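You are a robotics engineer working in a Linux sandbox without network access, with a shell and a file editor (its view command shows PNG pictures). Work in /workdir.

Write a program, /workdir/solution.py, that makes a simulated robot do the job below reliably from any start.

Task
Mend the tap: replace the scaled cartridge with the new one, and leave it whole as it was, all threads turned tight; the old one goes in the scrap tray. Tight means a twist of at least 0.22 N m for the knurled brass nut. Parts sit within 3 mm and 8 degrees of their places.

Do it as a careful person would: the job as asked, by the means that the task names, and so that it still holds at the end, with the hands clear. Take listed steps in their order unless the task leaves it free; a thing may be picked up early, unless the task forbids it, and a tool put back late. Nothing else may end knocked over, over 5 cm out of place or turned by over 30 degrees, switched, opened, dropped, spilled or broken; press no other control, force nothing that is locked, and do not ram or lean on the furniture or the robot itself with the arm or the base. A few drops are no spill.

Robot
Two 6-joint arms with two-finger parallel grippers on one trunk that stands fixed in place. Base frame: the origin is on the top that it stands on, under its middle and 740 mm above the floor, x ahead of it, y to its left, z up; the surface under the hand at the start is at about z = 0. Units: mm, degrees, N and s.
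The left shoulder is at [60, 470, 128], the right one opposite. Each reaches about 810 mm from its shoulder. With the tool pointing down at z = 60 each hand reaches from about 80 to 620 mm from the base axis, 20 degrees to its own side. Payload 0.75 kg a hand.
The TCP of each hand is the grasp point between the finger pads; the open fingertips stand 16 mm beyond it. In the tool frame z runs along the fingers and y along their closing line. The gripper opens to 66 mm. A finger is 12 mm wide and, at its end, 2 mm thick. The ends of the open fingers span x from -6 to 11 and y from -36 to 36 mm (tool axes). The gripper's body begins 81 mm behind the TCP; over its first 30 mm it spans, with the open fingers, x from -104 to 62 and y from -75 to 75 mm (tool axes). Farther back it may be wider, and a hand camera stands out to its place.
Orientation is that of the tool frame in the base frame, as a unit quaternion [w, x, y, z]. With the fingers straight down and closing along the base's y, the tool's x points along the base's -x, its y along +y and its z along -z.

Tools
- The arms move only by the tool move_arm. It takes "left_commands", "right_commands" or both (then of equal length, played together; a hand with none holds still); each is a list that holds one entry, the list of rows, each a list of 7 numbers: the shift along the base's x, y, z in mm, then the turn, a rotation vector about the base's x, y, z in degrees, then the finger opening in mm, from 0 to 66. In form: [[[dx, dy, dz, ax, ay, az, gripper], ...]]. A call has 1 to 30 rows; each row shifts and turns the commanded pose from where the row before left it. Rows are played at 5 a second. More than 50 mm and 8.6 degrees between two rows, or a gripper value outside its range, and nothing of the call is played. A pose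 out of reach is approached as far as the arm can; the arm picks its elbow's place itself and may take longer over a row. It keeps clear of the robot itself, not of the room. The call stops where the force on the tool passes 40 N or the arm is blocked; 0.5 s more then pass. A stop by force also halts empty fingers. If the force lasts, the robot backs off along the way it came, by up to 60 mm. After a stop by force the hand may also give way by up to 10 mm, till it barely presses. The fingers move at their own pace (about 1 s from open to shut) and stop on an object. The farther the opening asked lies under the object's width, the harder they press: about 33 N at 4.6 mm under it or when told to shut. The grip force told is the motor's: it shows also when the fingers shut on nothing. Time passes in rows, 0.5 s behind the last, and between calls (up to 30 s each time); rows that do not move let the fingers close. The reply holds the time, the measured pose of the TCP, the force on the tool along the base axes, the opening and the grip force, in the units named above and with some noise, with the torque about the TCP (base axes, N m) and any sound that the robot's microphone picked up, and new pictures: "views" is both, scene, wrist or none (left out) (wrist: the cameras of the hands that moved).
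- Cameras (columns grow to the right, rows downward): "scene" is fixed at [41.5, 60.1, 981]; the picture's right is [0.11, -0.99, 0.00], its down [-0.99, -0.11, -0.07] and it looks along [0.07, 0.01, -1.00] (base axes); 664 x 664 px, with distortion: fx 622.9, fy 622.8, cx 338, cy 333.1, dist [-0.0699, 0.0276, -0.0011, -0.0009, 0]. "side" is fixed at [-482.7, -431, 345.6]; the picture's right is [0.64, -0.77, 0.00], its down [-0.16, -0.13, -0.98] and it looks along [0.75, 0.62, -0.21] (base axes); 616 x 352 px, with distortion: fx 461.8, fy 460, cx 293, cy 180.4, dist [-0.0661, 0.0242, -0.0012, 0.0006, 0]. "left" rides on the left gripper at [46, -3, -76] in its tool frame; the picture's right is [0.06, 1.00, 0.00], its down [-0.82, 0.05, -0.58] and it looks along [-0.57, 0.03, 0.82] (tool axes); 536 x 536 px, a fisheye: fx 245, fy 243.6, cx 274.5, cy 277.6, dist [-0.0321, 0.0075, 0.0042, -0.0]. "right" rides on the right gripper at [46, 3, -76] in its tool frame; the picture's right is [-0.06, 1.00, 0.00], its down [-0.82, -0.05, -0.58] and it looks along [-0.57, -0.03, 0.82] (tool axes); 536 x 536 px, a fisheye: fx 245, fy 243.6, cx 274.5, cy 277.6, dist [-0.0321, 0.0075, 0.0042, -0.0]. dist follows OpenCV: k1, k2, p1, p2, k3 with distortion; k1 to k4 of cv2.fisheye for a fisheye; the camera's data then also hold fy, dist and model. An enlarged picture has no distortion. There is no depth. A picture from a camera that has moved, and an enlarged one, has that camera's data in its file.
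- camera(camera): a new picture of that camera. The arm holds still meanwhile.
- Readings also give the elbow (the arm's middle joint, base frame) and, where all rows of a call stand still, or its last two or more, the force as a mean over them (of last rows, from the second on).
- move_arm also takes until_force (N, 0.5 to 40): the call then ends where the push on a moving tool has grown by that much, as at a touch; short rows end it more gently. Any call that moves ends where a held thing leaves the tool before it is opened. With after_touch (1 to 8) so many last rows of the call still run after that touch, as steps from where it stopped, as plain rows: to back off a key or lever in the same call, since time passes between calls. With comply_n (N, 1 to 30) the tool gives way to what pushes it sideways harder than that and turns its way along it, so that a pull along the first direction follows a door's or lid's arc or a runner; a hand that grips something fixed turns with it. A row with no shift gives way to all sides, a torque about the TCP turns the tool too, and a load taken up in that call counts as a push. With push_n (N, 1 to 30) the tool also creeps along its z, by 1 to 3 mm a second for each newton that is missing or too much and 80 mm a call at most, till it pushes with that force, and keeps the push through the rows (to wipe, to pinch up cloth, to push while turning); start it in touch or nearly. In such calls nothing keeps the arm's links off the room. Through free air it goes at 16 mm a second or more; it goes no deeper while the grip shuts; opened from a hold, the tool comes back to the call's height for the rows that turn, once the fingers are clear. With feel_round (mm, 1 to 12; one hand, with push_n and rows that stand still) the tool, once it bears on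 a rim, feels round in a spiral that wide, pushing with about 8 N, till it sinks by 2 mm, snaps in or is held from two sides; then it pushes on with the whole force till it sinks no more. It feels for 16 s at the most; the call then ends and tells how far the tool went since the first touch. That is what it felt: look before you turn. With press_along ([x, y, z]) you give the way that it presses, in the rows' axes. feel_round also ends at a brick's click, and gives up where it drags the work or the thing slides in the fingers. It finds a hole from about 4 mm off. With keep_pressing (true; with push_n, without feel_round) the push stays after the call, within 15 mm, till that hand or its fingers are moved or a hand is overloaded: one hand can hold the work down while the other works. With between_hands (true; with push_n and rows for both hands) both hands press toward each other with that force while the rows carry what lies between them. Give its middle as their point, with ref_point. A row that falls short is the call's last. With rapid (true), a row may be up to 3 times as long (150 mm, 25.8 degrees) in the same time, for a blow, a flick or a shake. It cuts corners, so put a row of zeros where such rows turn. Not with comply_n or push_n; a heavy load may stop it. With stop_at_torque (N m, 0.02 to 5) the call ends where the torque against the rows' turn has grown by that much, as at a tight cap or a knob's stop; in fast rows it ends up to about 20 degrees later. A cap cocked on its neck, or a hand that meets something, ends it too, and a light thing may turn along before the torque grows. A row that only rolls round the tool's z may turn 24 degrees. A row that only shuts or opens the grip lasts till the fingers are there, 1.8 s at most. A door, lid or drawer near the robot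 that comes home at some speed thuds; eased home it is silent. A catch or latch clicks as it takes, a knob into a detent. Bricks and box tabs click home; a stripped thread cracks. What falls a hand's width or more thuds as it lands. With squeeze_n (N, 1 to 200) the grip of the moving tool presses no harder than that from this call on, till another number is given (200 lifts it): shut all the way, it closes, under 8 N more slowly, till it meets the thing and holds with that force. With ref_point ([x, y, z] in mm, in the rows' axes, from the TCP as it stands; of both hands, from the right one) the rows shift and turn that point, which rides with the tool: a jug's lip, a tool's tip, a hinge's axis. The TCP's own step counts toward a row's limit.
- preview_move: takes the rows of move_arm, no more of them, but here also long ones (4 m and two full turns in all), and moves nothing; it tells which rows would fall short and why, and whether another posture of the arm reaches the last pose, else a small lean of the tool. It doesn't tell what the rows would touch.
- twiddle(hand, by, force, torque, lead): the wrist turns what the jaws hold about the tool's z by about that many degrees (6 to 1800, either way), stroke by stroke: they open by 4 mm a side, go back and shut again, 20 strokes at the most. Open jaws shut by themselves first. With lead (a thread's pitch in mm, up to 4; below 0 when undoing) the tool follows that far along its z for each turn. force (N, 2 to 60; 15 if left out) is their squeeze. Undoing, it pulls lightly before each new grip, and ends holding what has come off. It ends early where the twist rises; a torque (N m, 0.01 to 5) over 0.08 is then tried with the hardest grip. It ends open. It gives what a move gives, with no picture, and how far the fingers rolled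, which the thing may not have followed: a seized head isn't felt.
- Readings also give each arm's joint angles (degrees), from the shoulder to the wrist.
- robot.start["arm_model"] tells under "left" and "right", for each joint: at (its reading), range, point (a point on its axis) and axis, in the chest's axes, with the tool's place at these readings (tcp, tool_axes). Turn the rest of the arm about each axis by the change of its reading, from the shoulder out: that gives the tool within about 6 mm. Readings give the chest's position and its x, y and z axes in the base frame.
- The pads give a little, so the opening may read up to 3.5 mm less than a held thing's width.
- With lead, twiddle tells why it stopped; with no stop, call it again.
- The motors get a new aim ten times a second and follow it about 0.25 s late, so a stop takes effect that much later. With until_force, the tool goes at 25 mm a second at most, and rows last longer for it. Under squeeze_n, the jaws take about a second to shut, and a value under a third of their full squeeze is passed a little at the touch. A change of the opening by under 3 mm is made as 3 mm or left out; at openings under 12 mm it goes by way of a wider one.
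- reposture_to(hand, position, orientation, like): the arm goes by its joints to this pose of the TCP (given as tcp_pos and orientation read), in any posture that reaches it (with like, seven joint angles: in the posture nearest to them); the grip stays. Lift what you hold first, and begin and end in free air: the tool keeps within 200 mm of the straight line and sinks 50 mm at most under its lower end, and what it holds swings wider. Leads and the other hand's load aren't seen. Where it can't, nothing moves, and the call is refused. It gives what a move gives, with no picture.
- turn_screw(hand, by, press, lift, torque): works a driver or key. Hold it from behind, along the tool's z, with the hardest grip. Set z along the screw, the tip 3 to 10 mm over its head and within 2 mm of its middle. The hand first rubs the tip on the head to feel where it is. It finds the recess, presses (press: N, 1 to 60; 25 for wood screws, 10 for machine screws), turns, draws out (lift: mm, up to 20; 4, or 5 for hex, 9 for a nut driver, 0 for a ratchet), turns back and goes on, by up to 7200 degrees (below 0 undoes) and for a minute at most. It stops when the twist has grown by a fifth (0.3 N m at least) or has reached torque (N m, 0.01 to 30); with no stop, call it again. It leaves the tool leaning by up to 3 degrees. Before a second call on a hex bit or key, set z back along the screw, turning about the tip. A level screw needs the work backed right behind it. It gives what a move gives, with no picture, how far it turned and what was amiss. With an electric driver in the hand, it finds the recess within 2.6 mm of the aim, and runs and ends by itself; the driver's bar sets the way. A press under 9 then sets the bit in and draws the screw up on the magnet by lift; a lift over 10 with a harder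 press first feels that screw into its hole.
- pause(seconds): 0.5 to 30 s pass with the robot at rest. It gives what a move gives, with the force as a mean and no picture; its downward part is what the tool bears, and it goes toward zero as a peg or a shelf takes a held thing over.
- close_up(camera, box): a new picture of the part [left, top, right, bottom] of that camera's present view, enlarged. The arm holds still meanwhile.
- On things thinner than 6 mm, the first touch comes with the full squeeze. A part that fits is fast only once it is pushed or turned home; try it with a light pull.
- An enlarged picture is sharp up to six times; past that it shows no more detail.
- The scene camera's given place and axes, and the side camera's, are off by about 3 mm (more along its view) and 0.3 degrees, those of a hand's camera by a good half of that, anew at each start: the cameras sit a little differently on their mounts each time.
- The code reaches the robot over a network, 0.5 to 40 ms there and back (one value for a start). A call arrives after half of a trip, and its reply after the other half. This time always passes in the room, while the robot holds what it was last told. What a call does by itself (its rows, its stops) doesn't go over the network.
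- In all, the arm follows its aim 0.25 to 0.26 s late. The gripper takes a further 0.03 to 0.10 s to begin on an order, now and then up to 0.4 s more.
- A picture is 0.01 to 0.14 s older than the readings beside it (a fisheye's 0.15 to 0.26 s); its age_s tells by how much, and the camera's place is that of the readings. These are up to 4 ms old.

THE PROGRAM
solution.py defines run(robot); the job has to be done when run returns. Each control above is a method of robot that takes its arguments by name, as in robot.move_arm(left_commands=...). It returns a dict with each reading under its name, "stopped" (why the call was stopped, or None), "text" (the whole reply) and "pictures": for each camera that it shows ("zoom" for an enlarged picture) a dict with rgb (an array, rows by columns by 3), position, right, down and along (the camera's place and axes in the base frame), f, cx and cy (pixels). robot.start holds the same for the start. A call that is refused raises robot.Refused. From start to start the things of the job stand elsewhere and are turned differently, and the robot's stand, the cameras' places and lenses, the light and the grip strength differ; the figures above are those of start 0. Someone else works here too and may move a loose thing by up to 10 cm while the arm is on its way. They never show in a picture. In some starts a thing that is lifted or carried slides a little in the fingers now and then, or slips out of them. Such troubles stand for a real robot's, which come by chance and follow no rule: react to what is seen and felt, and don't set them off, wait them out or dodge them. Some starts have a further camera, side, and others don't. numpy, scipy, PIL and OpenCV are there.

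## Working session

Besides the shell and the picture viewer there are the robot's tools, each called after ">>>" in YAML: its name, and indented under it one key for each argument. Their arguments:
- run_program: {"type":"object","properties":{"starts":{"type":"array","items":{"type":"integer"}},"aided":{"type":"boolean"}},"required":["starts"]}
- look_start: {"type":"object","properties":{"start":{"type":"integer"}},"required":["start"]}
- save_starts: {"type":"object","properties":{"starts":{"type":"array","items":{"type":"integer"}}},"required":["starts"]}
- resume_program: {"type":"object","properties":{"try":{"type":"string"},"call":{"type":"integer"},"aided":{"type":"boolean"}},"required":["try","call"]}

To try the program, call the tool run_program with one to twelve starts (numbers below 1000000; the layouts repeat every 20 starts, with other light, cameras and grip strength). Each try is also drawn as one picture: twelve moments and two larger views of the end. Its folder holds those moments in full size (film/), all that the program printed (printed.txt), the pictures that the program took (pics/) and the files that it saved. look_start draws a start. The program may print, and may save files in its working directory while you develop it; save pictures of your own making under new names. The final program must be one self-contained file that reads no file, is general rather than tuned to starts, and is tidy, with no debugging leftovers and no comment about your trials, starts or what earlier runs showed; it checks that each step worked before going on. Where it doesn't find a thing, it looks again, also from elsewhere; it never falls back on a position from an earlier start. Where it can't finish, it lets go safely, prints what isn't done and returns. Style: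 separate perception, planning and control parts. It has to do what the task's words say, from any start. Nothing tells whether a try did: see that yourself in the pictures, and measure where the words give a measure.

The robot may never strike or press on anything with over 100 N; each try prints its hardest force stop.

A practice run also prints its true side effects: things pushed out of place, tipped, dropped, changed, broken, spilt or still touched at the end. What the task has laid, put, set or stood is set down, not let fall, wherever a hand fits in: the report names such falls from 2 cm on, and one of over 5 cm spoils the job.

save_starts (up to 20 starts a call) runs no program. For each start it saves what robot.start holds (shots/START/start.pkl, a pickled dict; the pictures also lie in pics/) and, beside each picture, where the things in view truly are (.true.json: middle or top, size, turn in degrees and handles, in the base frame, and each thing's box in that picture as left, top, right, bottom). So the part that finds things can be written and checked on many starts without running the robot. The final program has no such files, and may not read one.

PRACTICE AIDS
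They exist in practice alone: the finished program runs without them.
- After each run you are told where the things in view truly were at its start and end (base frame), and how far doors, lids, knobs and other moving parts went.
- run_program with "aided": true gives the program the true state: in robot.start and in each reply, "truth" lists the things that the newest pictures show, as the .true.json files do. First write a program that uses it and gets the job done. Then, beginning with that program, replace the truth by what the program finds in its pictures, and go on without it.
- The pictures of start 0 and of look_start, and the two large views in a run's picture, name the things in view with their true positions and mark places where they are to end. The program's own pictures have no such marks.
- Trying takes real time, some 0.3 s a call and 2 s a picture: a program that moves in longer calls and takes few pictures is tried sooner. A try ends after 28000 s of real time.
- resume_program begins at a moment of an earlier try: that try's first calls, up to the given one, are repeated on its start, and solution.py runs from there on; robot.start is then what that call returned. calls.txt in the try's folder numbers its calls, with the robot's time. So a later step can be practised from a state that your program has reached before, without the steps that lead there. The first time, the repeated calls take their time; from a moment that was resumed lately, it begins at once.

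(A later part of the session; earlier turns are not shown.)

```bash
cd /workdir; cat src/a_head.py src/c2_things.py src/d1_view.py
```

```text
"""Mend the tap.

The lever, the dome cover, the nut and the ring are taken off and stood on the table, the scaled
cartridge is set into the scrap tray, the new one is put in with its lug in the slot, and the
other parts go back in reverse order.

Lengths are in mm and angles in degrees. A pose is a 4 x 4 matrix.
"""
from contextlib import suppress
from dataclasses import dataclass, field
from functools import cached_property, partial
from itertools import chain, islice, product
from operator import itemgetter

import cv2
import numpy as np
from scipy.optimize import least_squares
from scipy.spatial.transform import Rotation


class Mishap(Exception):
    """A step did not work out; it may be tried again."""


class NoWay(Mishap):
    """A hand cannot be brought to a place."""


class GiveUp(Exception):
    """The job cannot be finished."""


# ======================================================================================
# Geometry
# ======================================================================================

DOWN = np.diag([-1.0, 1.0, -1.0, 1.0])  # the tool with its fingers straight down, at yaw 0
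STILL = np.zeros(6)  # neither a shift nor a turn
SCORE = itemgetter(0)  # by which options, each a tuple that begins with its score, are ranked


def pose(position=(0, 0, 0), turn=(0, 0, 0)):
    """The pose with this position and this rotation vector."""
    matrix = np.eye(4)
    matrix[:3, :3] = cv2.Rodrigues(np.radians(np.asarray(turn, float)))[0]
    matrix[:3, 3] = position
    return matrix


def upright(x=0.0, y=0.0, z=0.0, yaw=0.0):
    return pose((x, y, z), (0, 0, yaw))


def unit(vectors):
    return vectors / (np.linalg.norm(vectors, axis=-1, keepdims=True) + 1e-12)


def inverse(matrix):
    return np.linalg.inv(matrix)


def carry(matrix, points):
    """Points given in the frame `matrix`, in the frame that it is given in."""
    return np.asarray(points, float) @ matrix[:3, :3].T + matrix[:3, 3]


def turn_of(matrix):
    return Rotation.from_matrix(matrix[:3, :3]).as_rotvec(degrees=True)


def six(matrix):
    """Position and rotation vector in one array."""
    return np.r_[matrix[:3, 3], turn_of(matrix)]


def from_six(values):
    return pose(values[:3], values[3:])


def step_between(start, end):
    """The shift and the turn, both in base axes, that lead from one pose to the other."""
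    return np.r_[end[:3, 3] - start[:3, 3], turn_of(end[:3, :3] @ start[:3, :3].T)]


def stepped(start, step):
    end = pose(turn=step[3:]) @ start
    end[:3, 3] = start[:3, 3] + step[:3]
    return end


def yaw_of(matrix):
    """The heading of a frame, upright or pointing down, taken from its y axis."""
    return np.degrees(np.arctan2(-matrix[0, 1], matrix[1, 1]))


def tilt_of(matrix):
    return np.degrees(np.arccos(np.clip(matrix[2, 2], -1, 1)))


def lean_of(tool):
    """How far a tool is from pointing straight down."""
    return tilt_of(tool @ DOWN)


def distance(one, other):
    """How far apart two poses are in plan."""
    return np.linalg.norm(one[:2, 3] - other[:2, 3])


def levelled(matrix):
    return upright(*matrix[:3, 3], yaw_of(matrix))


def wrap(angle, period=360.0):
    return (angle + period / 2) % period - period / 2


def circle(count):
    """Unit vectors evenly spread round the z axis."""
    angle = np.linspace(0, 2 * np.pi, count, endpoint=False)
    return np.c_[np.cos(angle), np.sin(angle), np.zeros(count)]


def spread(*deviations):
    """The covariance of independent errors of these sizes."""
    return np.diag(np.square(np.array(deviations, float)))


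def frame(position, axes):
    """The pose whose x, y and z axes are the rows of `axes`, made exactly square."""
    left, _, right = np.linalg.svd(np.array(axes, float).T)
    matrix = pose(position)
    matrix[:3, :3] = left @ right
    return matrix


TRUNK = Thing("trunk", [Block(60, radius=50), Block(105, radius=35)] + [
    Block(high, radius=17, near=0.38 * (low - 95), far=170)
    for low, high in ((105, 140), (140, 180), (180, 230), (230, 800))])
TRUNK_PLACE = upright(yaw=90)
ARM_FOOT = [Block(175, radius=76)]

LEAFLET = Thing(
    "leaflet", [Block(270, half_width=210, far=400, slope=1.5),
                Block(270, half_width=240, near=60, far=400, slope=3)],
    extent=260, yaws=range(-150, -29, 3),
    patches=[Patch(15, "white", 0.5, box(205, 0, 20)), Patch(70, "white", 0.5, box(205, 25, 45)),
             Patch(0, "white", -0.6, box(205, -30, -5)),
             Patch(40, "white", -0.4, without(box(245, 5, 35), box(215, 0, 40)))])

TRAY = Thing(
    "scrap tray", [Block(4, half_width=75, near=-55, far=55),
                   Block(30, radius=4, half_width=71, near=-51, far=51, hollow=True)],
    extent=110, yaws=range(0, 180, 4),
    patches=[Patch(28, "red", 1, box(74, -54, 54)),
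             Patch(25, "red", -1, without(box(88, -68, 68), box(77, -57, 57)))])

TAP = Thing(
    "tap", [Block(12, half_width=45, near=-60, far=60), Block(80, radius=29),
            Block(80, radius=17, far=110)],
    extent=120, yaws=range(-180, 180, 6),
    patches=[Patch(8, "wood beige", 0.75,
                   without(box(44, -59, 59), annulus(0, 30), box(17, 0, 60))),
             Patch(8, "wood beige", -0.6, without(box(58, -73, 73), box(47, -62, 62))),
             Patch(68, "grey", 0.3, box(9, 65, 115)),
             Patch(68, "grey", -0.25, without(box(50, 75, 115), box(16, 75, 115)))])

BOARD = Shape(rectangle(45, 60, 7.6, WARM, count=30, drop=7.2),
              [lathe([8, 58, 58.1, 80], [27, 27, 21, 21]), bar(17, 0, 125, 38, 0.2, 16)])

HUB = turned([0, 22, 27.7], [19.5, 18, 16])
LEVER = Part(
    "lever", [Block(28, radius=20), Block(37, radius=11, far=74)], extent=86,
    yaws=range(-180, 180, 8),
    patches=[Patch(28, "grey", 0.6, annulus(0, 15)), Patch(32, "grey", 0.4, box(7, 20, 78)),
             Patch(28, "grey", -1, without(box(30, -30, 75), annulus(0, 21), box(15, 0, 80)))],
    shape=Shape([Rim(16, 27.7), Rim(20, 1, count=30)] + [line for s in (-1, 1) for line in (
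                    Line((s * 9.95, 22, 26.2), (s * 8.65, 45, 27.5), (s, 0, 0)),
                    Line((s * 8.65, 47, 27.5), (s * 9.25, 78, 31.2), (s, 0, 0)))],
                [*HUB.solids, bar(8, 12, 84, 21, 0.12, 2)]),
    contour=Shape([*HUB.edges, *rectangle(8.5, 8.5, 0, ANY, count=4, share=0.7),
                   Rod((0, 20, 22.7), (0, 82, 34), (9.8, 4.8), (9, 2.6), count=20),
                   Line((-7, 84, 34), (7, 84, 34), (0, 1, 0), count=4)],
                  [*HUB.solids, bar(8, 12, 84, 19, 0.18, 2.5)]),
    colours="grey", seat=117, proud=2, entry=17, grip=18, width=36.6, grip_yaws=(90, -90),
    holds={6: 38, 12: 37})

DOME = Part(
    "dome cover", [Block(58, radius=27)], extent=42,
    patches=[Patch(53, "grey", 1, annulus(15, 25)), Patch(48, "grey", -1, annulus(31, 41))],
    shape=Shape([Rim(27.2, 47.9), Rim(17.6, 58), Rim(13.5, 58, hole=True),
                 Rim(27.1, 0.3, count=40), wall(27.1, 5, 45)],
                [lathe([0, 47.9, 58], [27, 27, 17.6], [24, 24, 13.5])]),
    contour=turned([0, 48, 58], [27, 27, 17.6], [25, 25, 13.5]),
    colours="grey", seat=58, proud=3, entry=46, grip=42, width=51.8, holds={22: 53, 38: 53})

NUT = Part(
    "nut", [Block(32, radius=24)], extent=42,
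    patches=[Patch(32, "brass wood beige", 1, annulus(14, 22)),
             Patch(32, "brass wood beige", -0.3, annulus(0, 10)),
             Patch(30, "brass wood beige", -0.8, annulus(27, 37))],
    shape=Shape([Rim(22.1, 32), Rim(23.9, 29.8), Rim(13, 32, hole=True), Rim(23.8, 1.5, count=40),
                 wall(23.8, 4, 27, count=6)],
                [lathe([0, 29.8, 32], [23.8, 23.8, 22], [19, 19, 13])]),
    contour=turned([0, 29.8, 32], [23.8, 23.8, 22], [21, 21, 13]),
    colours="brass", seat=72, proud=4, entry=26, grip=27, width=45.4, holds={15: 46})

RING = Part(
    "ring", [Block(8, radius=17.5)], extent=36,
    patches=[Patch(7, "red", 1, annulus(13, 17)), Patch(7, "red", -0.5, annulus(0, 10)),
             Patch(7, "red", -0.5, annulus(21, 28))],
    shape=Shape([Rim(17.6, 8, RED, drop=8), Rim(12.8, 8, RED, drop=8, hole=True)],
                [lathe([0, 8], [17.6, 17.6], [12.8, 12.8])]),
    contour=turned([0, 8], [17.6, 17.6], [12.8, 12.8]),
    colours="red", seat=90, entry=18, grip=20, width=33.7, holds={5: 34})

CARTRIDGE_SOLIDS = [lathe([0, 42, 42.1, 60], [17.5, 17.5, 12, 10.6]),
                    bar(4.2, -4.2, 4.2, 70, 0, 14.5)]
LUG = Shape([Line((-2.8, y, 40), (2.8, y, 40), (0, -1, 0), count=5) for y in (-18.7, -19.6)],
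            CARTRIDGE_SOLIDS)


def cartridge(name, colours, own_colours, cue):
    flats = (-4.57, 4.57)
    stem = [Line((x, y, 62), (x, y, 82), (x, y, 0), count=8) for x in flats for y in flats]
    for half, z in ((4.57, 60), (4.57, 84.3), (3.4, 86)):
        stem += rectangle(half, half, z, ANY, count=5, share=0.7)
    return Part(
        name, [Block(60, radius=18), Block(86, radius=7)], extent=42,
        patches=[Patch(42, colours, 0.4, annulus(9, 17)), Patch(14, colours, 0.4, annulus(9, 17)),
                 Patch(60, colours, 0.2, annulus(7, 12)),
                 Patch(30, colours, -0.7, annulus(24, 36))],
        shape=Shape([Rim(17.65, 42), Rim(17.65, 0.3, count=40), wall(17.65, 8, 38, cue),
                     Rim(12.1, 42, count=30), Rim(10.7, 60, count=30), *stem], CARTRIDGE_SOLIDS),
        contour=turned([0, 42, 42.1, 60, 60.1, 86], [17.6, 17.6, 12, 11.2, 5.3, 5.3]),
        colours=own_colours, seat=48, entry=32, grip=81, width=8, grip_yaws=(0, 90, 180, -90),
        holds={18: 35, 32: 35, 53: 23})


OLD_CARTRIDGE = cartridge("scaled cartridge", "beige wood grey", "beige brass", ANY)
NEW_CARTRIDGE = cartridge("new cartridge", "blue", "blue", BLUE)
CARTRIDGES = (OLD_CARTRIDGE, NEW_CARTRIDGE)
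COVERS = (LEVER, DOME, NUT, RING)  # what lies over the cartridge, from the outside in


def tap_shape(fitted):
    """The edges of the tap and its board while these parts are on it."""
    screws = [Rim(3.5, 11.2, centre=(x, y), count=10) for x in (-33, 33) for y in (-48, 48)]
    crown = [Rim(27.2, 105.9) if DOME in fitted else Rim(27, 58)]
    if LEVER in fitted:
        crown.append(Rim(16, 144.8))
    return Shape([*BOARD.edges, *screws, Rim(29, 11.7), *crown], BOARD.solids)


OPEN, SHUT = 66.0, 0.0

# The outline of the open fingers as a hand's camera sees it, in the tool frame.
FINGERS = Shape([line for s in (-1, 1) for line in (
    Line((9.1, s * 35.46, 14), (11.94, s * 41.47, 0), (1, 0, 1), DARK, count=16),
    Line((-2.5, s * 33, 15.4), (5, s * 33, 16.2), (0, -s, 0), DARK),
    Line((-1.7, s * 33, 13), (-6.1, s * 33, -12), (0, -s, 0), DARK, count=16))])


def finger_wedges(opening):
    """For each finger: three edges that enclose it in the picture, and a point between them."""
    edges = np.array([[(13.5, 8, 0), (10, 0, 16)], [(9, -0.7, 17), (-4, -0.7, 17)],
                      [(-4, -0.7, 13), (-7, -0.7, -12)]])
    return [((edges + [0, opening / 2, 0]) * [1, s, 1], np.array([3, s * (opening / 2 + 4), 5]))
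            for s in (-1, 1)]


def gripper_underside(opening):
    """Points of the gripper, in the tool frame, that have to stay over whatever is below."""
    fingers = [(x, s * (opening / 2 + y), 16 - rise) for rise in (0, 25, 50) for s in (-1, 1)
               for x in (-5 - 0.25 * rise, 9 + 0.2 * rise) for y in (0, 3 + 0.45 * rise)]
    body = [(x, y, -74) for x in np.linspace(-104, 64, 10) for y in np.linspace(-75, 75, 9)
            if abs(x) < 50 or abs(y) < 40]
    return np.vstack([fingers, body, *(circle(8) * 40 - [0, 0, back] for back in (130, 180))])


# ======================================================================================
# Perception
# ======================================================================================

# Colours as log(red / green) and log(blue / green), counted from those of the table top.
PALETTE = {"table": (0, 0), "grey": (0.2, 0.13), "beige": (0.36, -0.02), "wood": (0.48, -0.2),
           "brass": (0.42, -0.6), "red": (1.05, 0.09), "blue": (-0.3, 0.6)}
FOUND, AGREED = 0.45, 0.53  # the least score of a search and the least support of a match


class View:
    """A picture, and how points project into it."""

    def __init__(self, picture):
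        self.rgb = picture["rgb"]
        self.pose = frame(picture["position"], [picture[k] for k in ("right", "down", "along")])
        self.focal = np.array([picture["f"], picture.get("fy", picture["f"])])
        self.centre = np.array([picture["cx"], picture["cy"]])
        self.lens, self.dist = picture.get("model"), picture.get("dist")
        self.size = np.array(self.rgb.shape[1::-1])
        self.table_colour = None
        self.blind = []  # wedges behind fingers, as inward normals of planes through the camera

    def pixels(self, local):
        """Where points that are given in the camera's frame show."""
        x, y, z = np.moveaxis(np.asarray(local, float), -1, 0)
        k = self.dist
        if self.lens == "fisheye":
            radius = np.hypot(x, y) + 1e-9
            angle = np.arctan2(radius, z)
            gain = angle * np.polyval([*k[::-1], 1], angle ** 2) / radius
            x, y = x * gain, y * gain
        else:
            x, y = x / np.maximum(z, 1e-3), y / np.maximum(z, 1e-3)
            if self.lens:
                r2 = np.minimum(x * x + y * y, 2)
                gain = np.polyval([k[4], k[1], k[0], 1], r2)
                x, y = (x * gain + 2 * k[2] * x * y + k[3] * (r2 + 2 * x * x),
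                        y * gain + 2 * k[3] * x * y + k[2] * (r2 + 2 * y * y))
        return np.stack([x, y], axis=-1) * self.focal + self.centre

    def shows(self, local):
        pixels = self.pixels(local)
        shown = (local[..., 2] > 10) & np.all((pixels > 3) & (pixels < self.size - 4), axis=-1)
        if self.lens == "fisheye":
            shown &= np.linalg.norm(pixels - self.centre, axis=-1) < self.size[0] / 2 - 8
        for normals in self.blind:
            shown &= np.any(local @ normals.T < 0, axis=-1)
        return shown

    def sample(self, image, points):
        """The values of an image where a grid of points shows; 0 where they do not."""
        local = carry(inverse(self.pose), points)
        pixels = np.where(self.shows(local)[..., None], self.pixels(local), -9)
        return cv2.remap(image, pixels.astype(np.float32), None, cv2.INTER_LINEAR)

    @cached_property
    def smooth(self):
        return cv2.GaussianBlur(self.rgb.astype(np.float32), (0, 0), 0.7)

    @cached_property
    def chroma(self):
        """Each pixel's colour as in the palette, and the logarithm of its brightness."""
        red, green, blue = cv2.split(np.log(cv2.GaussianBlur(self.smooth, (0, 0), 0.8) + 6))
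        return np.dstack([red - green, blue - green, green])

    @cached_property
    def shares(self):
        """For each colour of the palette, and for white, how much each pixel is of that colour."""
        chroma = self.chroma - self.table_colour
        miss = np.stack([np.square(chroma[..., :2] - colour).sum(axis=-1)
                         for colour in PALETTE.values()])
        weight = np.exp((miss.min(axis=0) - miss) / 0.012)
        shares = dict(zip(PALETTE, weight / weight.sum(axis=0)))
        shares["white"] = shares["grey"] * np.clip((chroma[..., 2] + 0.7) / 0.3, 0, 1)
        return shares

    def edge_maps(self, width):
        """For twelve directions: how near each pixel is to such an edge.

        An edge against the bare table counts twice.
        """
        light = np.log(cv2.GaussianBlur(self.smooth, (0, 0), 0.8) + 12)
        bare = cv2.GaussianBlur(self.share("table"), (0, 0), 1)
        return nearness_of_edges(500 * light, width) + nearness_of_edges(100 * bare, width)

    def share(self, colours):
        return sum(self.shares[name] for name in colours.split()).astype(np.float32)


def nearness_of_edges(image, width):
    """For twelve directions: how much nearer each pixel is to such an edge than is usual there."""
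    dx, dy = (np.atleast_3d(cv2.Sobel(image, cv2.CV_32F, *order)) for order in ((1, 0), (0, 1)))
    edges = cv2.Canny(dx.astype(np.int16), dy.astype(np.int16), 48, 96, L2gradient=True) > 0
    facing = np.angle(np.square(dx + 1j * dy).sum(axis=-1), deg=True) / 2
    maps = []
    for angle in range(0, 180, 15):
        others = np.uint8(~edges | (np.abs(wrap(facing - angle, 180)) > 15))
        away = np.minimum(cv2.distanceTransform(others, cv2.DIST_L2, 3), 99)
        near = np.exp(-0.5 * np.square(away / width))
        maps.append(near - 0.8 * cv2.GaussianBlur(near, (0, 0), 4 * width))
    return np.stack(maps)


def level_grid(centre, reach, step, z):
    """A square grid of points; its rows run along x and its columns along y."""
    span = step * np.arange(-int(reach / step), int(reach / step) + 1)
    x, y = np.meshgrid(centre[0] + span, centre[1] + span, indexing="ij")
    return np.stack([x, y, np.full_like(x, z, dtype=float)], axis=-1)


def table_colour(view):
    """The commonest colour where the view shows the table before the robot."""
    colours = view.sample(view.chroma, level_grid((100, 0), 330, 5, 0)).reshape(-1, 3)
    colours = colours[colours[:, 0] < -0.05]
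    if not len(colours):
        raise GiveUp("a camera does not show the table")
    colour = np.median(colours, axis=0)
    for radius in (0.2, 0.1, 0.06):
        miss = np.linalg.norm((colours - colour)[:, :2], axis=1)
        colour = np.median(colours[miss <= max(radius, miss.min())], axis=0)
    return colour


def search(view, thing, centre, reach, floor=0.0, allowed=None, yaws=()):
    """Where, within `reach` of `centre`, the colours fit the thing best: a score and a pose.

    A little of the thing may be out of sight without loss of score.
    """
    step = thing.extent / 30
    inner = level_grid((0, 0), thing.extent, step, 0)[..., :2]
    grids = [level_grid(centre, reach + thing.extent, step, floor + p.z) for p in thing.patches]
    whole = np.ones(view.rgb.shape[:2], np.float32)
    planes = [view.sample(np.dstack([view.share(patch.colours), whole]), grid)
              for patch, grid in zip(thing.patches, grids)]
    places = grids[0][..., :2]
    possible = np.linalg.norm(places - centre[:2], axis=-1) <= reach
    if allowed:
        possible &= allowed(places)
    best = (-np.inf, None)
    for yaw in yaws or thing.yaws:
        x, y = np.moveaxis(inner @ upright(yaw=yaw)[:2, :2], -1, 0)
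        score = np.where(possible, 0.0, -np.inf)
        for patch, plane in zip(thing.patches, planes):
            mask = patch.region(x, y).astype(np.float32)
            coloured, shown = cv2.split(cv2.filter2D(plane, -1, mask / mask.sum()))
            score += patch.weight * coloured / np.maximum(shown, 0.6)
        peak = np.unravel_index(score.argmax(), score.shape)
        if score[peak] > best[0]:
            best = (score[peak], upright(*places[peak], floor, yaw))
    return best


@dataclass
class Match:
    """A shape fitted to a view: its pose, how sharply that is known, and how well edges agree."""
    pose: np.ndarray
    information: np.ndarray
    support: float


def edges_across(view, pixels, normals, cues, reach):
    """The four clearest edges across each outline point: their offsets and their strengths."""
    limit = int(reach.max()) + 4
    offsets = np.arange(-limit, limit + 0.1, 0.5)
    across = pixels[:, None] + offsets[:, None] * normals[:, None]
    sideways = normals[:, None, ::-1] * [-1, 1]
    profile = np.mean([cv2.remap(view.smooth, (across + k * sideways).astype(np.float32), None,
                                 cv2.INTER_LINEAR, borderMode=cv2.BORDER_REPLICATE)
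                       for k in (-1.5, 0, 1.5)], axis=0)
    light = profile.mean(axis=-1) + 12
    fall = (profile[:, :-4] - profile[:, 4:]) / cv2.blur(light, (13, 1))[:, 2:-2, None]
    dimming = fall.mean(axis=-1)
    contrast = np.sqrt(dimming ** 2 + 6 * np.square(fall - dimming[..., None]).sum(axis=-1))
    tint = (profile / light[..., None] * TINTS[cues][:, None]).sum(axis=-1)
    response = np.select([cues[:, None] == ANY, cues[:, None] == DARK], [contrast, -dimming],
                         tint[:, :-4] - tint[:, 4:]).clip(0)
    before, here, after = response[:, :-2], response[:, 1:-1], response[:, 2:]
    offsets = offsets[3:-3]
    height = here * ((here > before) & (here >= after) & (np.abs(offsets) <= reach[:, None]))
    exact = offsets + 0.25 * np.clip((before - after) / (before - 2 * here + after - 1e-9), -1, 1)
    clearest = np.argsort(-height, axis=1)[:, :4]
    exact, height = (np.take_along_axis(values, clearest, axis=1) for values in (exact, height))
    return exact, height ** 2 / (height ** 2 + 0.07 ** 2)


def measure_outline(view, shape, placed, covariance, hiders, least_reach):
    """How the outline's points move with the pose, and the edges found across each of them."""
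    to_camera = inverse(view.pose) @ placed
    hiders = [(other, inverse(where) @ placed) for other, where in hiders]
    traced = shape.outline(inverse(to_camera)[:3, 3], hiders)
    shown = view.shows(carry(to_camera, traced[0]))
    if shown.sum() < 15:
        return None
    points, tangents, outward, cues = (column[shown] for column in traced)
    pixels = view.pixels(carry(to_camera, points))

    def image_of(direction):
        return (view.pixels(carry(to_camera, points + 0.01 * direction)) - pixels) / 0.01

    normals = unit(image_of(tangents)[:, ::-1] * [-1, 1])
    normals[(image_of(outward) * normals).sum(axis=1) < 0] *= -1
    by_shift = np.stack([(image_of(axis) * normals).sum(axis=1) for axis in np.eye(3)], axis=1)
    jacobian = np.c_[by_shift, np.radians(np.cross(points, by_shift))]
    reach = np.clip(2.5 * np.sqrt((jacobian @ covariance * jacobian).sum(axis=1)), least_reach, 30)
    return jacobian, *edges_across(view, pixels, normals, cues, reach)


def agree(jacobian, offsets, strengths, so_far, prior, changes, widths):
    """Draw each trial change of pose to the edges near it; give the best, with its quality."""
    def likelihood(width):
        miss = offsets - (changes @ jacobian.T)[..., None]
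        return strengths * np.exp(-0.5 * np.square(miss / width))

    for width in widths:
        near = likelihood(width)
        weight = near / (near.sum(axis=-1, keepdims=True) + 0.15) / max(width, 1) ** 2
        information = (jacobian.T * weight.sum(axis=-1)[:, None]) @ jacobian
        pull = (weight * offsets).sum(axis=-1) @ jacobian - prior @ so_far
        changes = np.linalg.solve(information + prior, pull[..., None])[..., 0]
    support = likelihood(widths[-1]).max(axis=-1)
    total = changes + so_far
    best = np.argmax(support.sum(axis=1) - (total @ prior * total).sum(axis=1))
    return changes[best], information[best], support[best].mean()


def match(view, shape, guess, covariance, hiders=()):
    """Fit a shape to the edges in a view, from a guess of its pose that is this uncertain."""
    prior, placed = np.linalg.inv(covariance), guess
    random = np.random.default_rng(0)
    for trials, least_reach, widths in ((60, 4, (6, 5, 4, 3, 3, 2, 2, 1.5, 1.5, 1, 1)),
                                        (10, 4, (2, 2, 1.5, 1, 1, 0.8, 0.8)),
                                        (0, 2.5, (1, 1, 0.8, 0.8, 0.8))):
        measured = measure_outline(view, shape, placed, covariance, hiders, least_reach)
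        if measured is None:
            return Match(guess, np.zeros((6, 6)), 0.0)
        changes = np.vstack([np.zeros(6), random.multivariate_normal(STILL, covariance, trials)])
        change, information, support = agree(*measured, six(inverse(guess) @ placed), prior,
                                             changes, widths)
        placed = placed @ from_six(change)
        covariance = np.linalg.inv(information / 25 + prior)
    return Match(placed, information, support)
```

```bash
cd /workdir; cat dev/c6.py; cat dev/dr.py; ls dev; cat src/e3_leaning.py
```

```text
from dr import *
L=logs('062_start23')
for n in (146,150,154,158):
    e=L[n]; V=[vw(v) for v in e['views']]; lk=Likeness(V,NUT,e['point'],hiders_of(e))
    mid=carry(e['pose'],NUT.middle)
    for name,P in (('up',e['pose']),('flip',upright(*mid[:2],32)@pose(turn=(180,0,0))),('up0',upright(*mid[:2],0))):
        out=[]
        for size,miss in ((8,2),(5,1.5),(3,1.2)):
            lk.tolerate(miss); r=lk.polish(P,size); P=r[2]; out+= [round(r[0],1),round(r[1],2)]
        print(n,name,out,carry(P,NUT.middle),round(tilt_of(P)),[round(match(v,NUT.contour,P,spread(2,2,2,2,2,2)).support,2) for v in V])
from tools import *
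def drops(pat='037'):
    out=[]
    for d in sorted(glob.glob(f'/workdir/runs/{pat}*')):
        for e in pickle.load(open(d+'/drops.pkl','rb')):
            e['run']=d.split('start')[-1]; out.append(e)
    return out
def vw(d): return view_of({'view':d})
def bgr(v,g=.75): return (255*(v.rgb[...,::-1]/255.)**g).astype(np.uint8)
__pycache__
base.py
bfit.py
c1.py
c2.pkl
c2.py
c3.py
c4.py
c5.py
c6.py
cal4.pkl
dbg.py
dr.py
drop.py
e.py
ed.py
efit.py
ex.py
ex20.py
ex21.py
ex22.py
ex23.py
ex24.py
ex25.py
ex26.py
ex27.py
ex28.py
ex29.py
ex5.py
ex6.py
f1.py
f2.py
f3.py
f4.py
fall.py
fall2.py
fall3.py
k1.py
k2.py
k3.py
k4.pkl
k4.py
like1.py
like2.py
like3.py
like4.py
models.py
moved.py
peek.py
plan1.py
plan2.py
plan3.py
plan4.py
plan5.py
plan6.py
pv.py
rec.py
rec0.py
resc.sh
sh.py
sheet.py
sol.py
sum.py
sup.py
t1.py
t10.py
t11.py
t12.py
t13.pkl
t13.py
t2.py
t3.py
t4.py
t5.py
t6.py
t7.py
t8.py
t9.py
tools.py
trunk1.py
x1.py
x2.py
x3.py
x4.py
# ======================================================================================
# Planning: grips with a leaning hand, for parts that have fallen over or stand awkwardly
# ======================================================================================

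MOST_LEAN = 52


def wide_opening(part):
    return min(max(part.holds.values()) + 22, OPEN)


def fits_between(part, held, width):
    """Whether fingers that close to this width meet nothing else of the part on their way."""
    x, y, z = carry(held, part.body).T
    return not np.any((np.abs(x - 2) < 10) & (z < 17) & (np.abs(y) > width / 2 + 2) | (z < -70))


def rests(part, held):
    """Poses of the tool in which its load rests on the origin, with their costs, the best first.

    Let go, the load falls onto its foot if it is tilted by less than `tipping`, and else onto its
    side, from where it has to be taken once more.
    """
    tipping = np.degrees(np.arctan2(part.radius - abs(part.middle[1]), part.middle[2]))
    gripper, options = gripper_underside(wide_opening(part)), []
    for lean in np.linspace(-MOST_LEAN, MOST_LEAN, 17):
        tool = pose(turn=(0, lean, 0)) @ DOWN
        load, own = carry(tool @ held, part.body)[:, 2], carry(tool, gripper)[:, 2]
        x, y, z = carry(tool @ held, part.middle)
        floor, tilt = min(load.min(), own.min()), tilt_of(tool @ held)
        awkward = (max(load.min() + 3 - own.min(), 0)
                   + max(z - floor - np.hypot(part.radius, part.middle[2]), 0))
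        cost = np.interp(tilt, (0, 0.3 * tipping, 0.75 * tipping, tipping, 86, 180),
                         (0, 6, 40, 110, 110, 500))
        cost += (lean / 15) ** 2 + 0.3 * np.ptp(load) + 6 * awkward
        options.append((cost, pose((-x, -y, -floor)) @ tool))
    return sorted(options, key=SCORE)


def ways_in(bench, arm, options, points):
    """The ways into those of these poses that are clear and in reach, the cheapest first."""
    for _, tool in sorted(options, key=SCORE):
        way = bench.swing(arm, tool, points)
        if (way[0][2, 3] < arm.ceiling(way[0][:2, 3]) + 12 and arm.reaches(way)
                and all(bench.clearance(each, points) for each in way[:-1])):
            yield way


def grips(part):
    """How a tool may be turned against a part, with the height of the grip and its width.

    What has rolled up against something may leave only its two ends free.
    """
    for yaw in range(0, 360, 15):
        for slant, (z, width) in product(range(-180, 180, 10), part.holds.items()):
            yield upright(yaw=yaw) @ pose(turn=(0, slant, 0)) @ DOWN, z, width
        for roll in (-90, 90) if part in (DOME, NUT) else ():
            yield upright(yaw=yaw) @ pose(turn=(roll, 0, 0)) @ DOWN, part.height / 2, part.height


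def grasps(bench, arm, part, placed):
    """Ways to take a part that lies at this pose, such that it can be stood up afterwards."""
    gripper, options = gripper_underside(wide_opening(part)), []
    gripper[:, 2] -= 3 * (part is RING)  # for so flat a part the fingertips may graze the table
    for turn, z, width in grips(part):
        lean, slope = lean_of(placed @ turn), abs((placed @ turn)[2, 1])
        for short in (4, 9, 15) if lean <= MOST_LEAN and slope <= 0.3 else ():
            held = upright(z=short) @ inverse(turn) @ upright(z=-z)
            tool = placed @ inverse(held)
            room = fits_between(part, held, width) and bench.clearance(tool, gripper)
            if room:
                cost = (lean / 14) ** 2 + 100 * slope + (short / 3) ** 2
                cost += abs(z - part.middle[2]) / 2 + rests(part, held)[0][0]
                options.append((cost - room, tool))
    return ways_in(bench, arm, options, gripper)


def landings(bench, arm, part, held, near):
    """Ways to set down a load that lies aslant in the fingers, at a free place.

    A place is better if the hand can lean there the opposite way too, for a further grip.
    """
    gripper, options = gripper_underside(wide_opening(part)), []
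    spots = bench.free_spots([arm], part, near)[::4]
    for cost, rest in rests(part, held)[:5]:
        for (rank, xy), yaw in product(enumerate(spots), range(0, 360, 20)):
            room, opposite = (bench.clearance(upright(*xy, 4, yaw + turn) @ rest, gripper)
                              for turn in (0, 180))
            if room:
                options.append((cost + 0.5 * rank - room - opposite, upright(*xy, 0, yaw) @ rest))
    return ways_in(bench, arm, options, np.vstack([gripper, hull(part, held)]))
```

```bash
cd /workdir; cat build.py; ls dev/*.py src/ tails 2>/dev/null | head -100; sed -n 1,226p src/c1_shapes.py
```

```text
import sys,glob
s=''.join(open(f).read() for f in sorted(glob.glob('/workdir/src/*.py'))).rstrip('\n')+'\n'
open('/workdir/dev/sol.py','w').write(s)
a=sys.argv[1:]
if a:
    res=(glob.glob(f'/workdir/runs/{a[1]}*')[0]+'/replies.pkl',int(a[2])) if len(a)>2 else None
    s+=f'\n\n_RESUME={res!r}\n'+''.join(open(f'/workdir/dev/{t}.py').read() for t in a[0].split('+'))
open('/workdir/solution.py','w').write(s)
dev/base.py
dev/bfit.py
dev/c1.py
dev/c2.py
dev/c3.py
dev/c4.py
dev/c5.py
dev/c6.py
dev/dbg.py
dev/dr.py
dev/drop.py
dev/e.py
dev/ed.py
dev/efit.py
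dev/ex.py
dev/ex20.py
dev/ex21.py
dev/ex22.py
dev/ex23.py
dev/ex24.py
dev/ex25.py
dev/ex26.py
dev/ex27.py
dev/ex28.py
dev/ex29.py
dev/ex5.py
dev/ex6.py
dev/f1.py
dev/f2.py
dev/f3.py
dev/f4.py
dev/fall.py
dev/fall2.py
dev/fall3.py
dev/k1.py
dev/k2.py
dev/k3.py
dev/k4.py
dev/like1.py
dev/like2.py
dev/like3.py
dev/like4.py
dev/models.py
dev/moved.py
dev/peek.py
dev/plan1.py
dev/plan2.py
dev/plan3.py
dev/plan4.py
dev/plan5.py
dev/plan6.py
dev/pv.py
dev/rec.py
dev/rec0.py
dev/sh.py
dev/sheet.py
dev/sol.py
dev/sum.py
dev/sup.py
dev/t1.py
dev/t10.py
dev/t11.py
dev/t12.py
dev/t13.py
dev/t2.py
dev/t3.py
dev/t4.py
dev/t5.py
dev/t6.py
dev/t7.py
dev/t8.py
dev/t9.py
dev/tools.py
dev/trunk1.py
dev/x1.py
dev/x2.py
dev/x3.py
dev/x4.py

src/:
a_head.py
c1_shapes.py
c2_things.py
d1_view.py
d2_lug.py
d3_fallen.py
e1_arm.py
e2_bench.py
e3_leaning.py
f1_hand.py
f2_crew.py
g1_scout.py
g2_job.py
# ======================================================================================
# What the things look like
# ======================================================================================

# How an edge shows: by any contrast, or by what lies inside it being warmer, bluer, redder or
# darker than what lies outside.
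ANY, WARM, BLUE, RED, DARK = range(5)
TINTS = np.array([[0, 0, 0], [1, -0.3, -0.7], [-0.8, -0.2, 1], [1, -0.8, -0.2], [0, 0, 0]])


@dataclass
class Rim:
    """A level circle. Like all edges it is traced as points, tangents and outward directions.

    With `drop` it tops a wall of that height, whose foot is the outline where it faces the eye.
    """
    radius: float
    z: float
    cue: int = ANY
    drop: float = 0.0
    hole: bool = False
    centre: tuple = (0, 0)
    count: int = 60

    def trace(self, eye):
        radial = circle(self.count)
        points = radial * self.radius + [*self.centre, self.z]
        out = -radial if self.hole else radial
        points[((eye - points) * out).sum(axis=1) > 0, 2] -= self.drop
        return points, np.cross([0, 0, 1], radial), out


@dataclass
class Rod:
    """The two sides of a rod, as the eye sees them. Each end is an ellipse with two half axes."""
    start: tuple
    end: tuple
    first: tuple
    last: tuple
    cue: int = ANY
    count: int = 10

    def trace(self, eye):
        middle = np.linspace(self.start, self.end, self.count, dtype=float)
        halves = np.linspace(self.first, self.last, self.count, dtype=float)
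        along = unit(middle[-1] - middle[0])
        axes = np.array([[1, 0, 0], np.cross(along, [1, 0, 0])])
        x, y = ((eye - middle) @ axes.T / halves).T
        angle = np.arctan2(y, x) + np.outer([-1, 1], np.arccos(1 / np.maximum(np.hypot(x, y), 1)))
        out = (np.stack([np.cos(angle), np.sin(angle)], axis=-1) * halves @ axes).reshape(-1, 3)
        return np.tile(middle, (2, 1)) + out, np.tile(along, (len(out), 1)), unit(out)


def wall(radius, low, high, cue=ANY, count=10, top_radius=None):
    """The two sides of a standing cylinder or cone."""
    return Rod((0, 0, low), (0, 0, high), (radius,) * 2, (top_radius or radius,) * 2, cue, count)


@dataclass
class Line:
    """A straight edge; `drop` is as for a rim."""
    start: tuple
    end: tuple
    out: tuple
    cue: int = ANY
    count: int = 12
    drop: float = 0.0

    def trace(self, eye):
        points = np.linspace(self.start, self.end, self.count, dtype=float)
        if (eye - points[0]) @ self.out > 0:
            points[:, 2] -= self.drop
        along = unit(points[-1] - points[0])
        return points, np.tile(along, (self.count, 1)), np.tile(self.out, (self.count, 1))


def rectangle(half_x, half_y, z, cue, count, drop=0.0, share=0.92):
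    """The middle parts of the four sides of a level rectangle."""
    x, y = share * half_x, share * half_y
    return [line for s in (-1, 1) for line in (
        Line((s * half_x, -y, z), (s * half_x, y, z), (s, 0, 0), cue, count, drop),
        Line((-x, s * half_y, z), (x, s * half_y, z), (0, s, 0), cue, count, drop))]


def lathe(heights, radii, bore=None):
    """The test whether points lie well inside a turned body with this profile."""
    def inside(points):
        radius, z = np.hypot(points[..., 0], points[..., 1]), points[..., 2]
        solid = (radius < np.interp(z, heights, radii, -1, -1) - 0.5) & (z < heights[-1] - 0.4)
        return solid if bore is None else solid & (radius > np.interp(z, heights, bore) + 0.5)
    return inside


def bar(half_width, near, far, middle, slope, half_height):
    """The test whether points lie inside a bar that rises along y."""
    def inside(points):
        x, y, z = np.moveaxis(points, -1, 0)
        return ((np.abs(x) < half_width) & (y > near) & (y < far)
                & (np.abs(z - middle - slope * y) < half_height))
    return inside


@dataclass
class Shape:
    """Edges that show in pictures, and the solids that may hide them."""
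    edges: list
    solids: list = field(default_factory=list)

    def outline(self, eye, hiders=()):
        """Points, tangents, outward directions and cues of the edges that the eye can see.

        `hiders` are other shapes, each with the pose that leads from this frame into its own.
        """
        traces = [edge.trace(eye) for edge in self.edges]
        points, tangents, outward = (np.concatenate(column) for column in zip(*traces))
        cues = np.repeat([edge.cue for edge in self.edges], [len(trace[0]) for trace in traces])
        length = np.linalg.norm(eye - points, axis=1)
        depths = np.r_[np.arange(0.6, 10, 0.6), np.arange(10, 200, 2.0)]
        rays = points + (eye - points) * np.minimum(depths[:, None] / length, 1)[..., None]
        seen = np.ones(len(points), bool)
        for shape, into in [(self, np.eye(4)), *hiders]:
            local = carry(into, rays)
            for inside in shape.solids:
                seen &= ~inside(local).any(axis=0)
        return points[seen], tangents[seen], outward[seen], cues[seen]


def turned(heights, radii, bore=None):
    """The shape of a turned body with this profile, good for any direction of view."""
    profile = list(zip(heights, radii))
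    edges = [Rim(radius, z, count=int(1.6 * radius)) for z, radius in profile]
    edges += [wall(radius, low + 1, high - 1, count=int((high - low) / 4), top_radius=top_radius)
              for (low, radius), (high, top_radius) in zip(profile, profile[1:]) if high - low >= 8]
    if bore:
        edges += [Rim(bore[end], heights[end], hole=True, count=int(1.6 * bore[end]))
                  for end in (0, -1)]
    return Shape(edges, [lathe(heights, radii, bore)])


@dataclass
class Patch:
    """A level region that speaks for a thing (or, with a weight below 0, against it) by colour."""
    z: float
    colours: str
    weight: float
    region: callable


def annulus(inner, outer):
    return lambda x, y: (np.hypot(x, y) >= inner) & (np.hypot(x, y) < outer)


def box(half_x, near, far):
    return lambda x, y: (np.abs(x) < half_x) & (y > near) & (y < far)


def without(region, *holes):
    return lambda x, y: region(x, y) & ~np.any([hole(x, y) for hole in holes], axis=0)


@dataclass
class Block:
    """Room that a thing takes up: a rounded rectangle in plan, and its height."""
    top: float
    radius: float = 0.0
    half_width: float = 0.0
    near: float = 0.0
    far: float = 0.0
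    hollow: bool = False  # whether only its outline stands so high
    slope: float = 0.0  # if not 0, its near side leans back and rises so steeply

    def distance(self, x, y):
        aside, beyond = np.abs(x) - self.half_width, np.maximum(self.near - y, y - self.far)
        if self.hollow:
            return np.abs(np.maximum(aside, beyond)) - self.radius
        return np.hypot(np.maximum(aside, 0), np.maximum(beyond, 0)) - self.radius

    def heights(self, x, y, margin, base):
        """How high it reaches within `margin` of these points when it stands on `base`."""
        ramp = self.slope * (y - self.near + margin) if self.slope else np.inf
        return (base + np.minimum(self.top, ramp)) * (self.distance(x, y) < margin)


@dataclass(eq=False, repr=False)
class Thing:
    """A thing on the bench. Its frame stands upright in the middle of its underside."""
    name: str
    blocks: list
    extent: float = 0.0  # its patches lie within this distance of its middle
    patches: list = ()
    yaws: range = (0,)  # the headings that its patches tell apart


@dataclass(eq=False, repr=False)
class Part(Thing):
    """A part of the tap. Turned as the tap is, it has its handle along +y or its lug along -y."""
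    shape: Shape = None
    seat: float = 0.0  # height of its underside when it is in place
    proud: float = 0.0  # how far above that it rests until it is pressed or screwed home
    entry: float = 0.0  # how far above that it may first touch the tap on its way in
    grip: float = 0.0  # height of the TCP over its underside when it is held
    width: float = 0.0  # the opening of the fingers on it
    grip_yaws: tuple = ()  # how the tool may be turned against it; any way if there are none
    contour: Shape = None  # a simpler shape, by which it is known in any attitude
    colours: str = ""  # those that tell it from the board and the table
    holds: dict = None  # heights at which it may be taken from any side, and its widths there

    @cached_property
    def body(self):
        """Points that are spread evenly through the part."""
        points = np.random.default_rng(0).uniform((-30, -30, 0), (30, 90, 90), (50000, 3))
        return points[np.any([inside(points) for inside in self.contour.solids], axis=0)][:400]

    @property
    def middle(self):
        return (self.body.mean(axis=0) + [0, 0, self.height / 2]) * [0, 1, 0.5]

    @property
    def height(self):
        return max(block.top for block in self.blocks)

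    @property
    def radius(self):
        return self.blocks[0].radius
```

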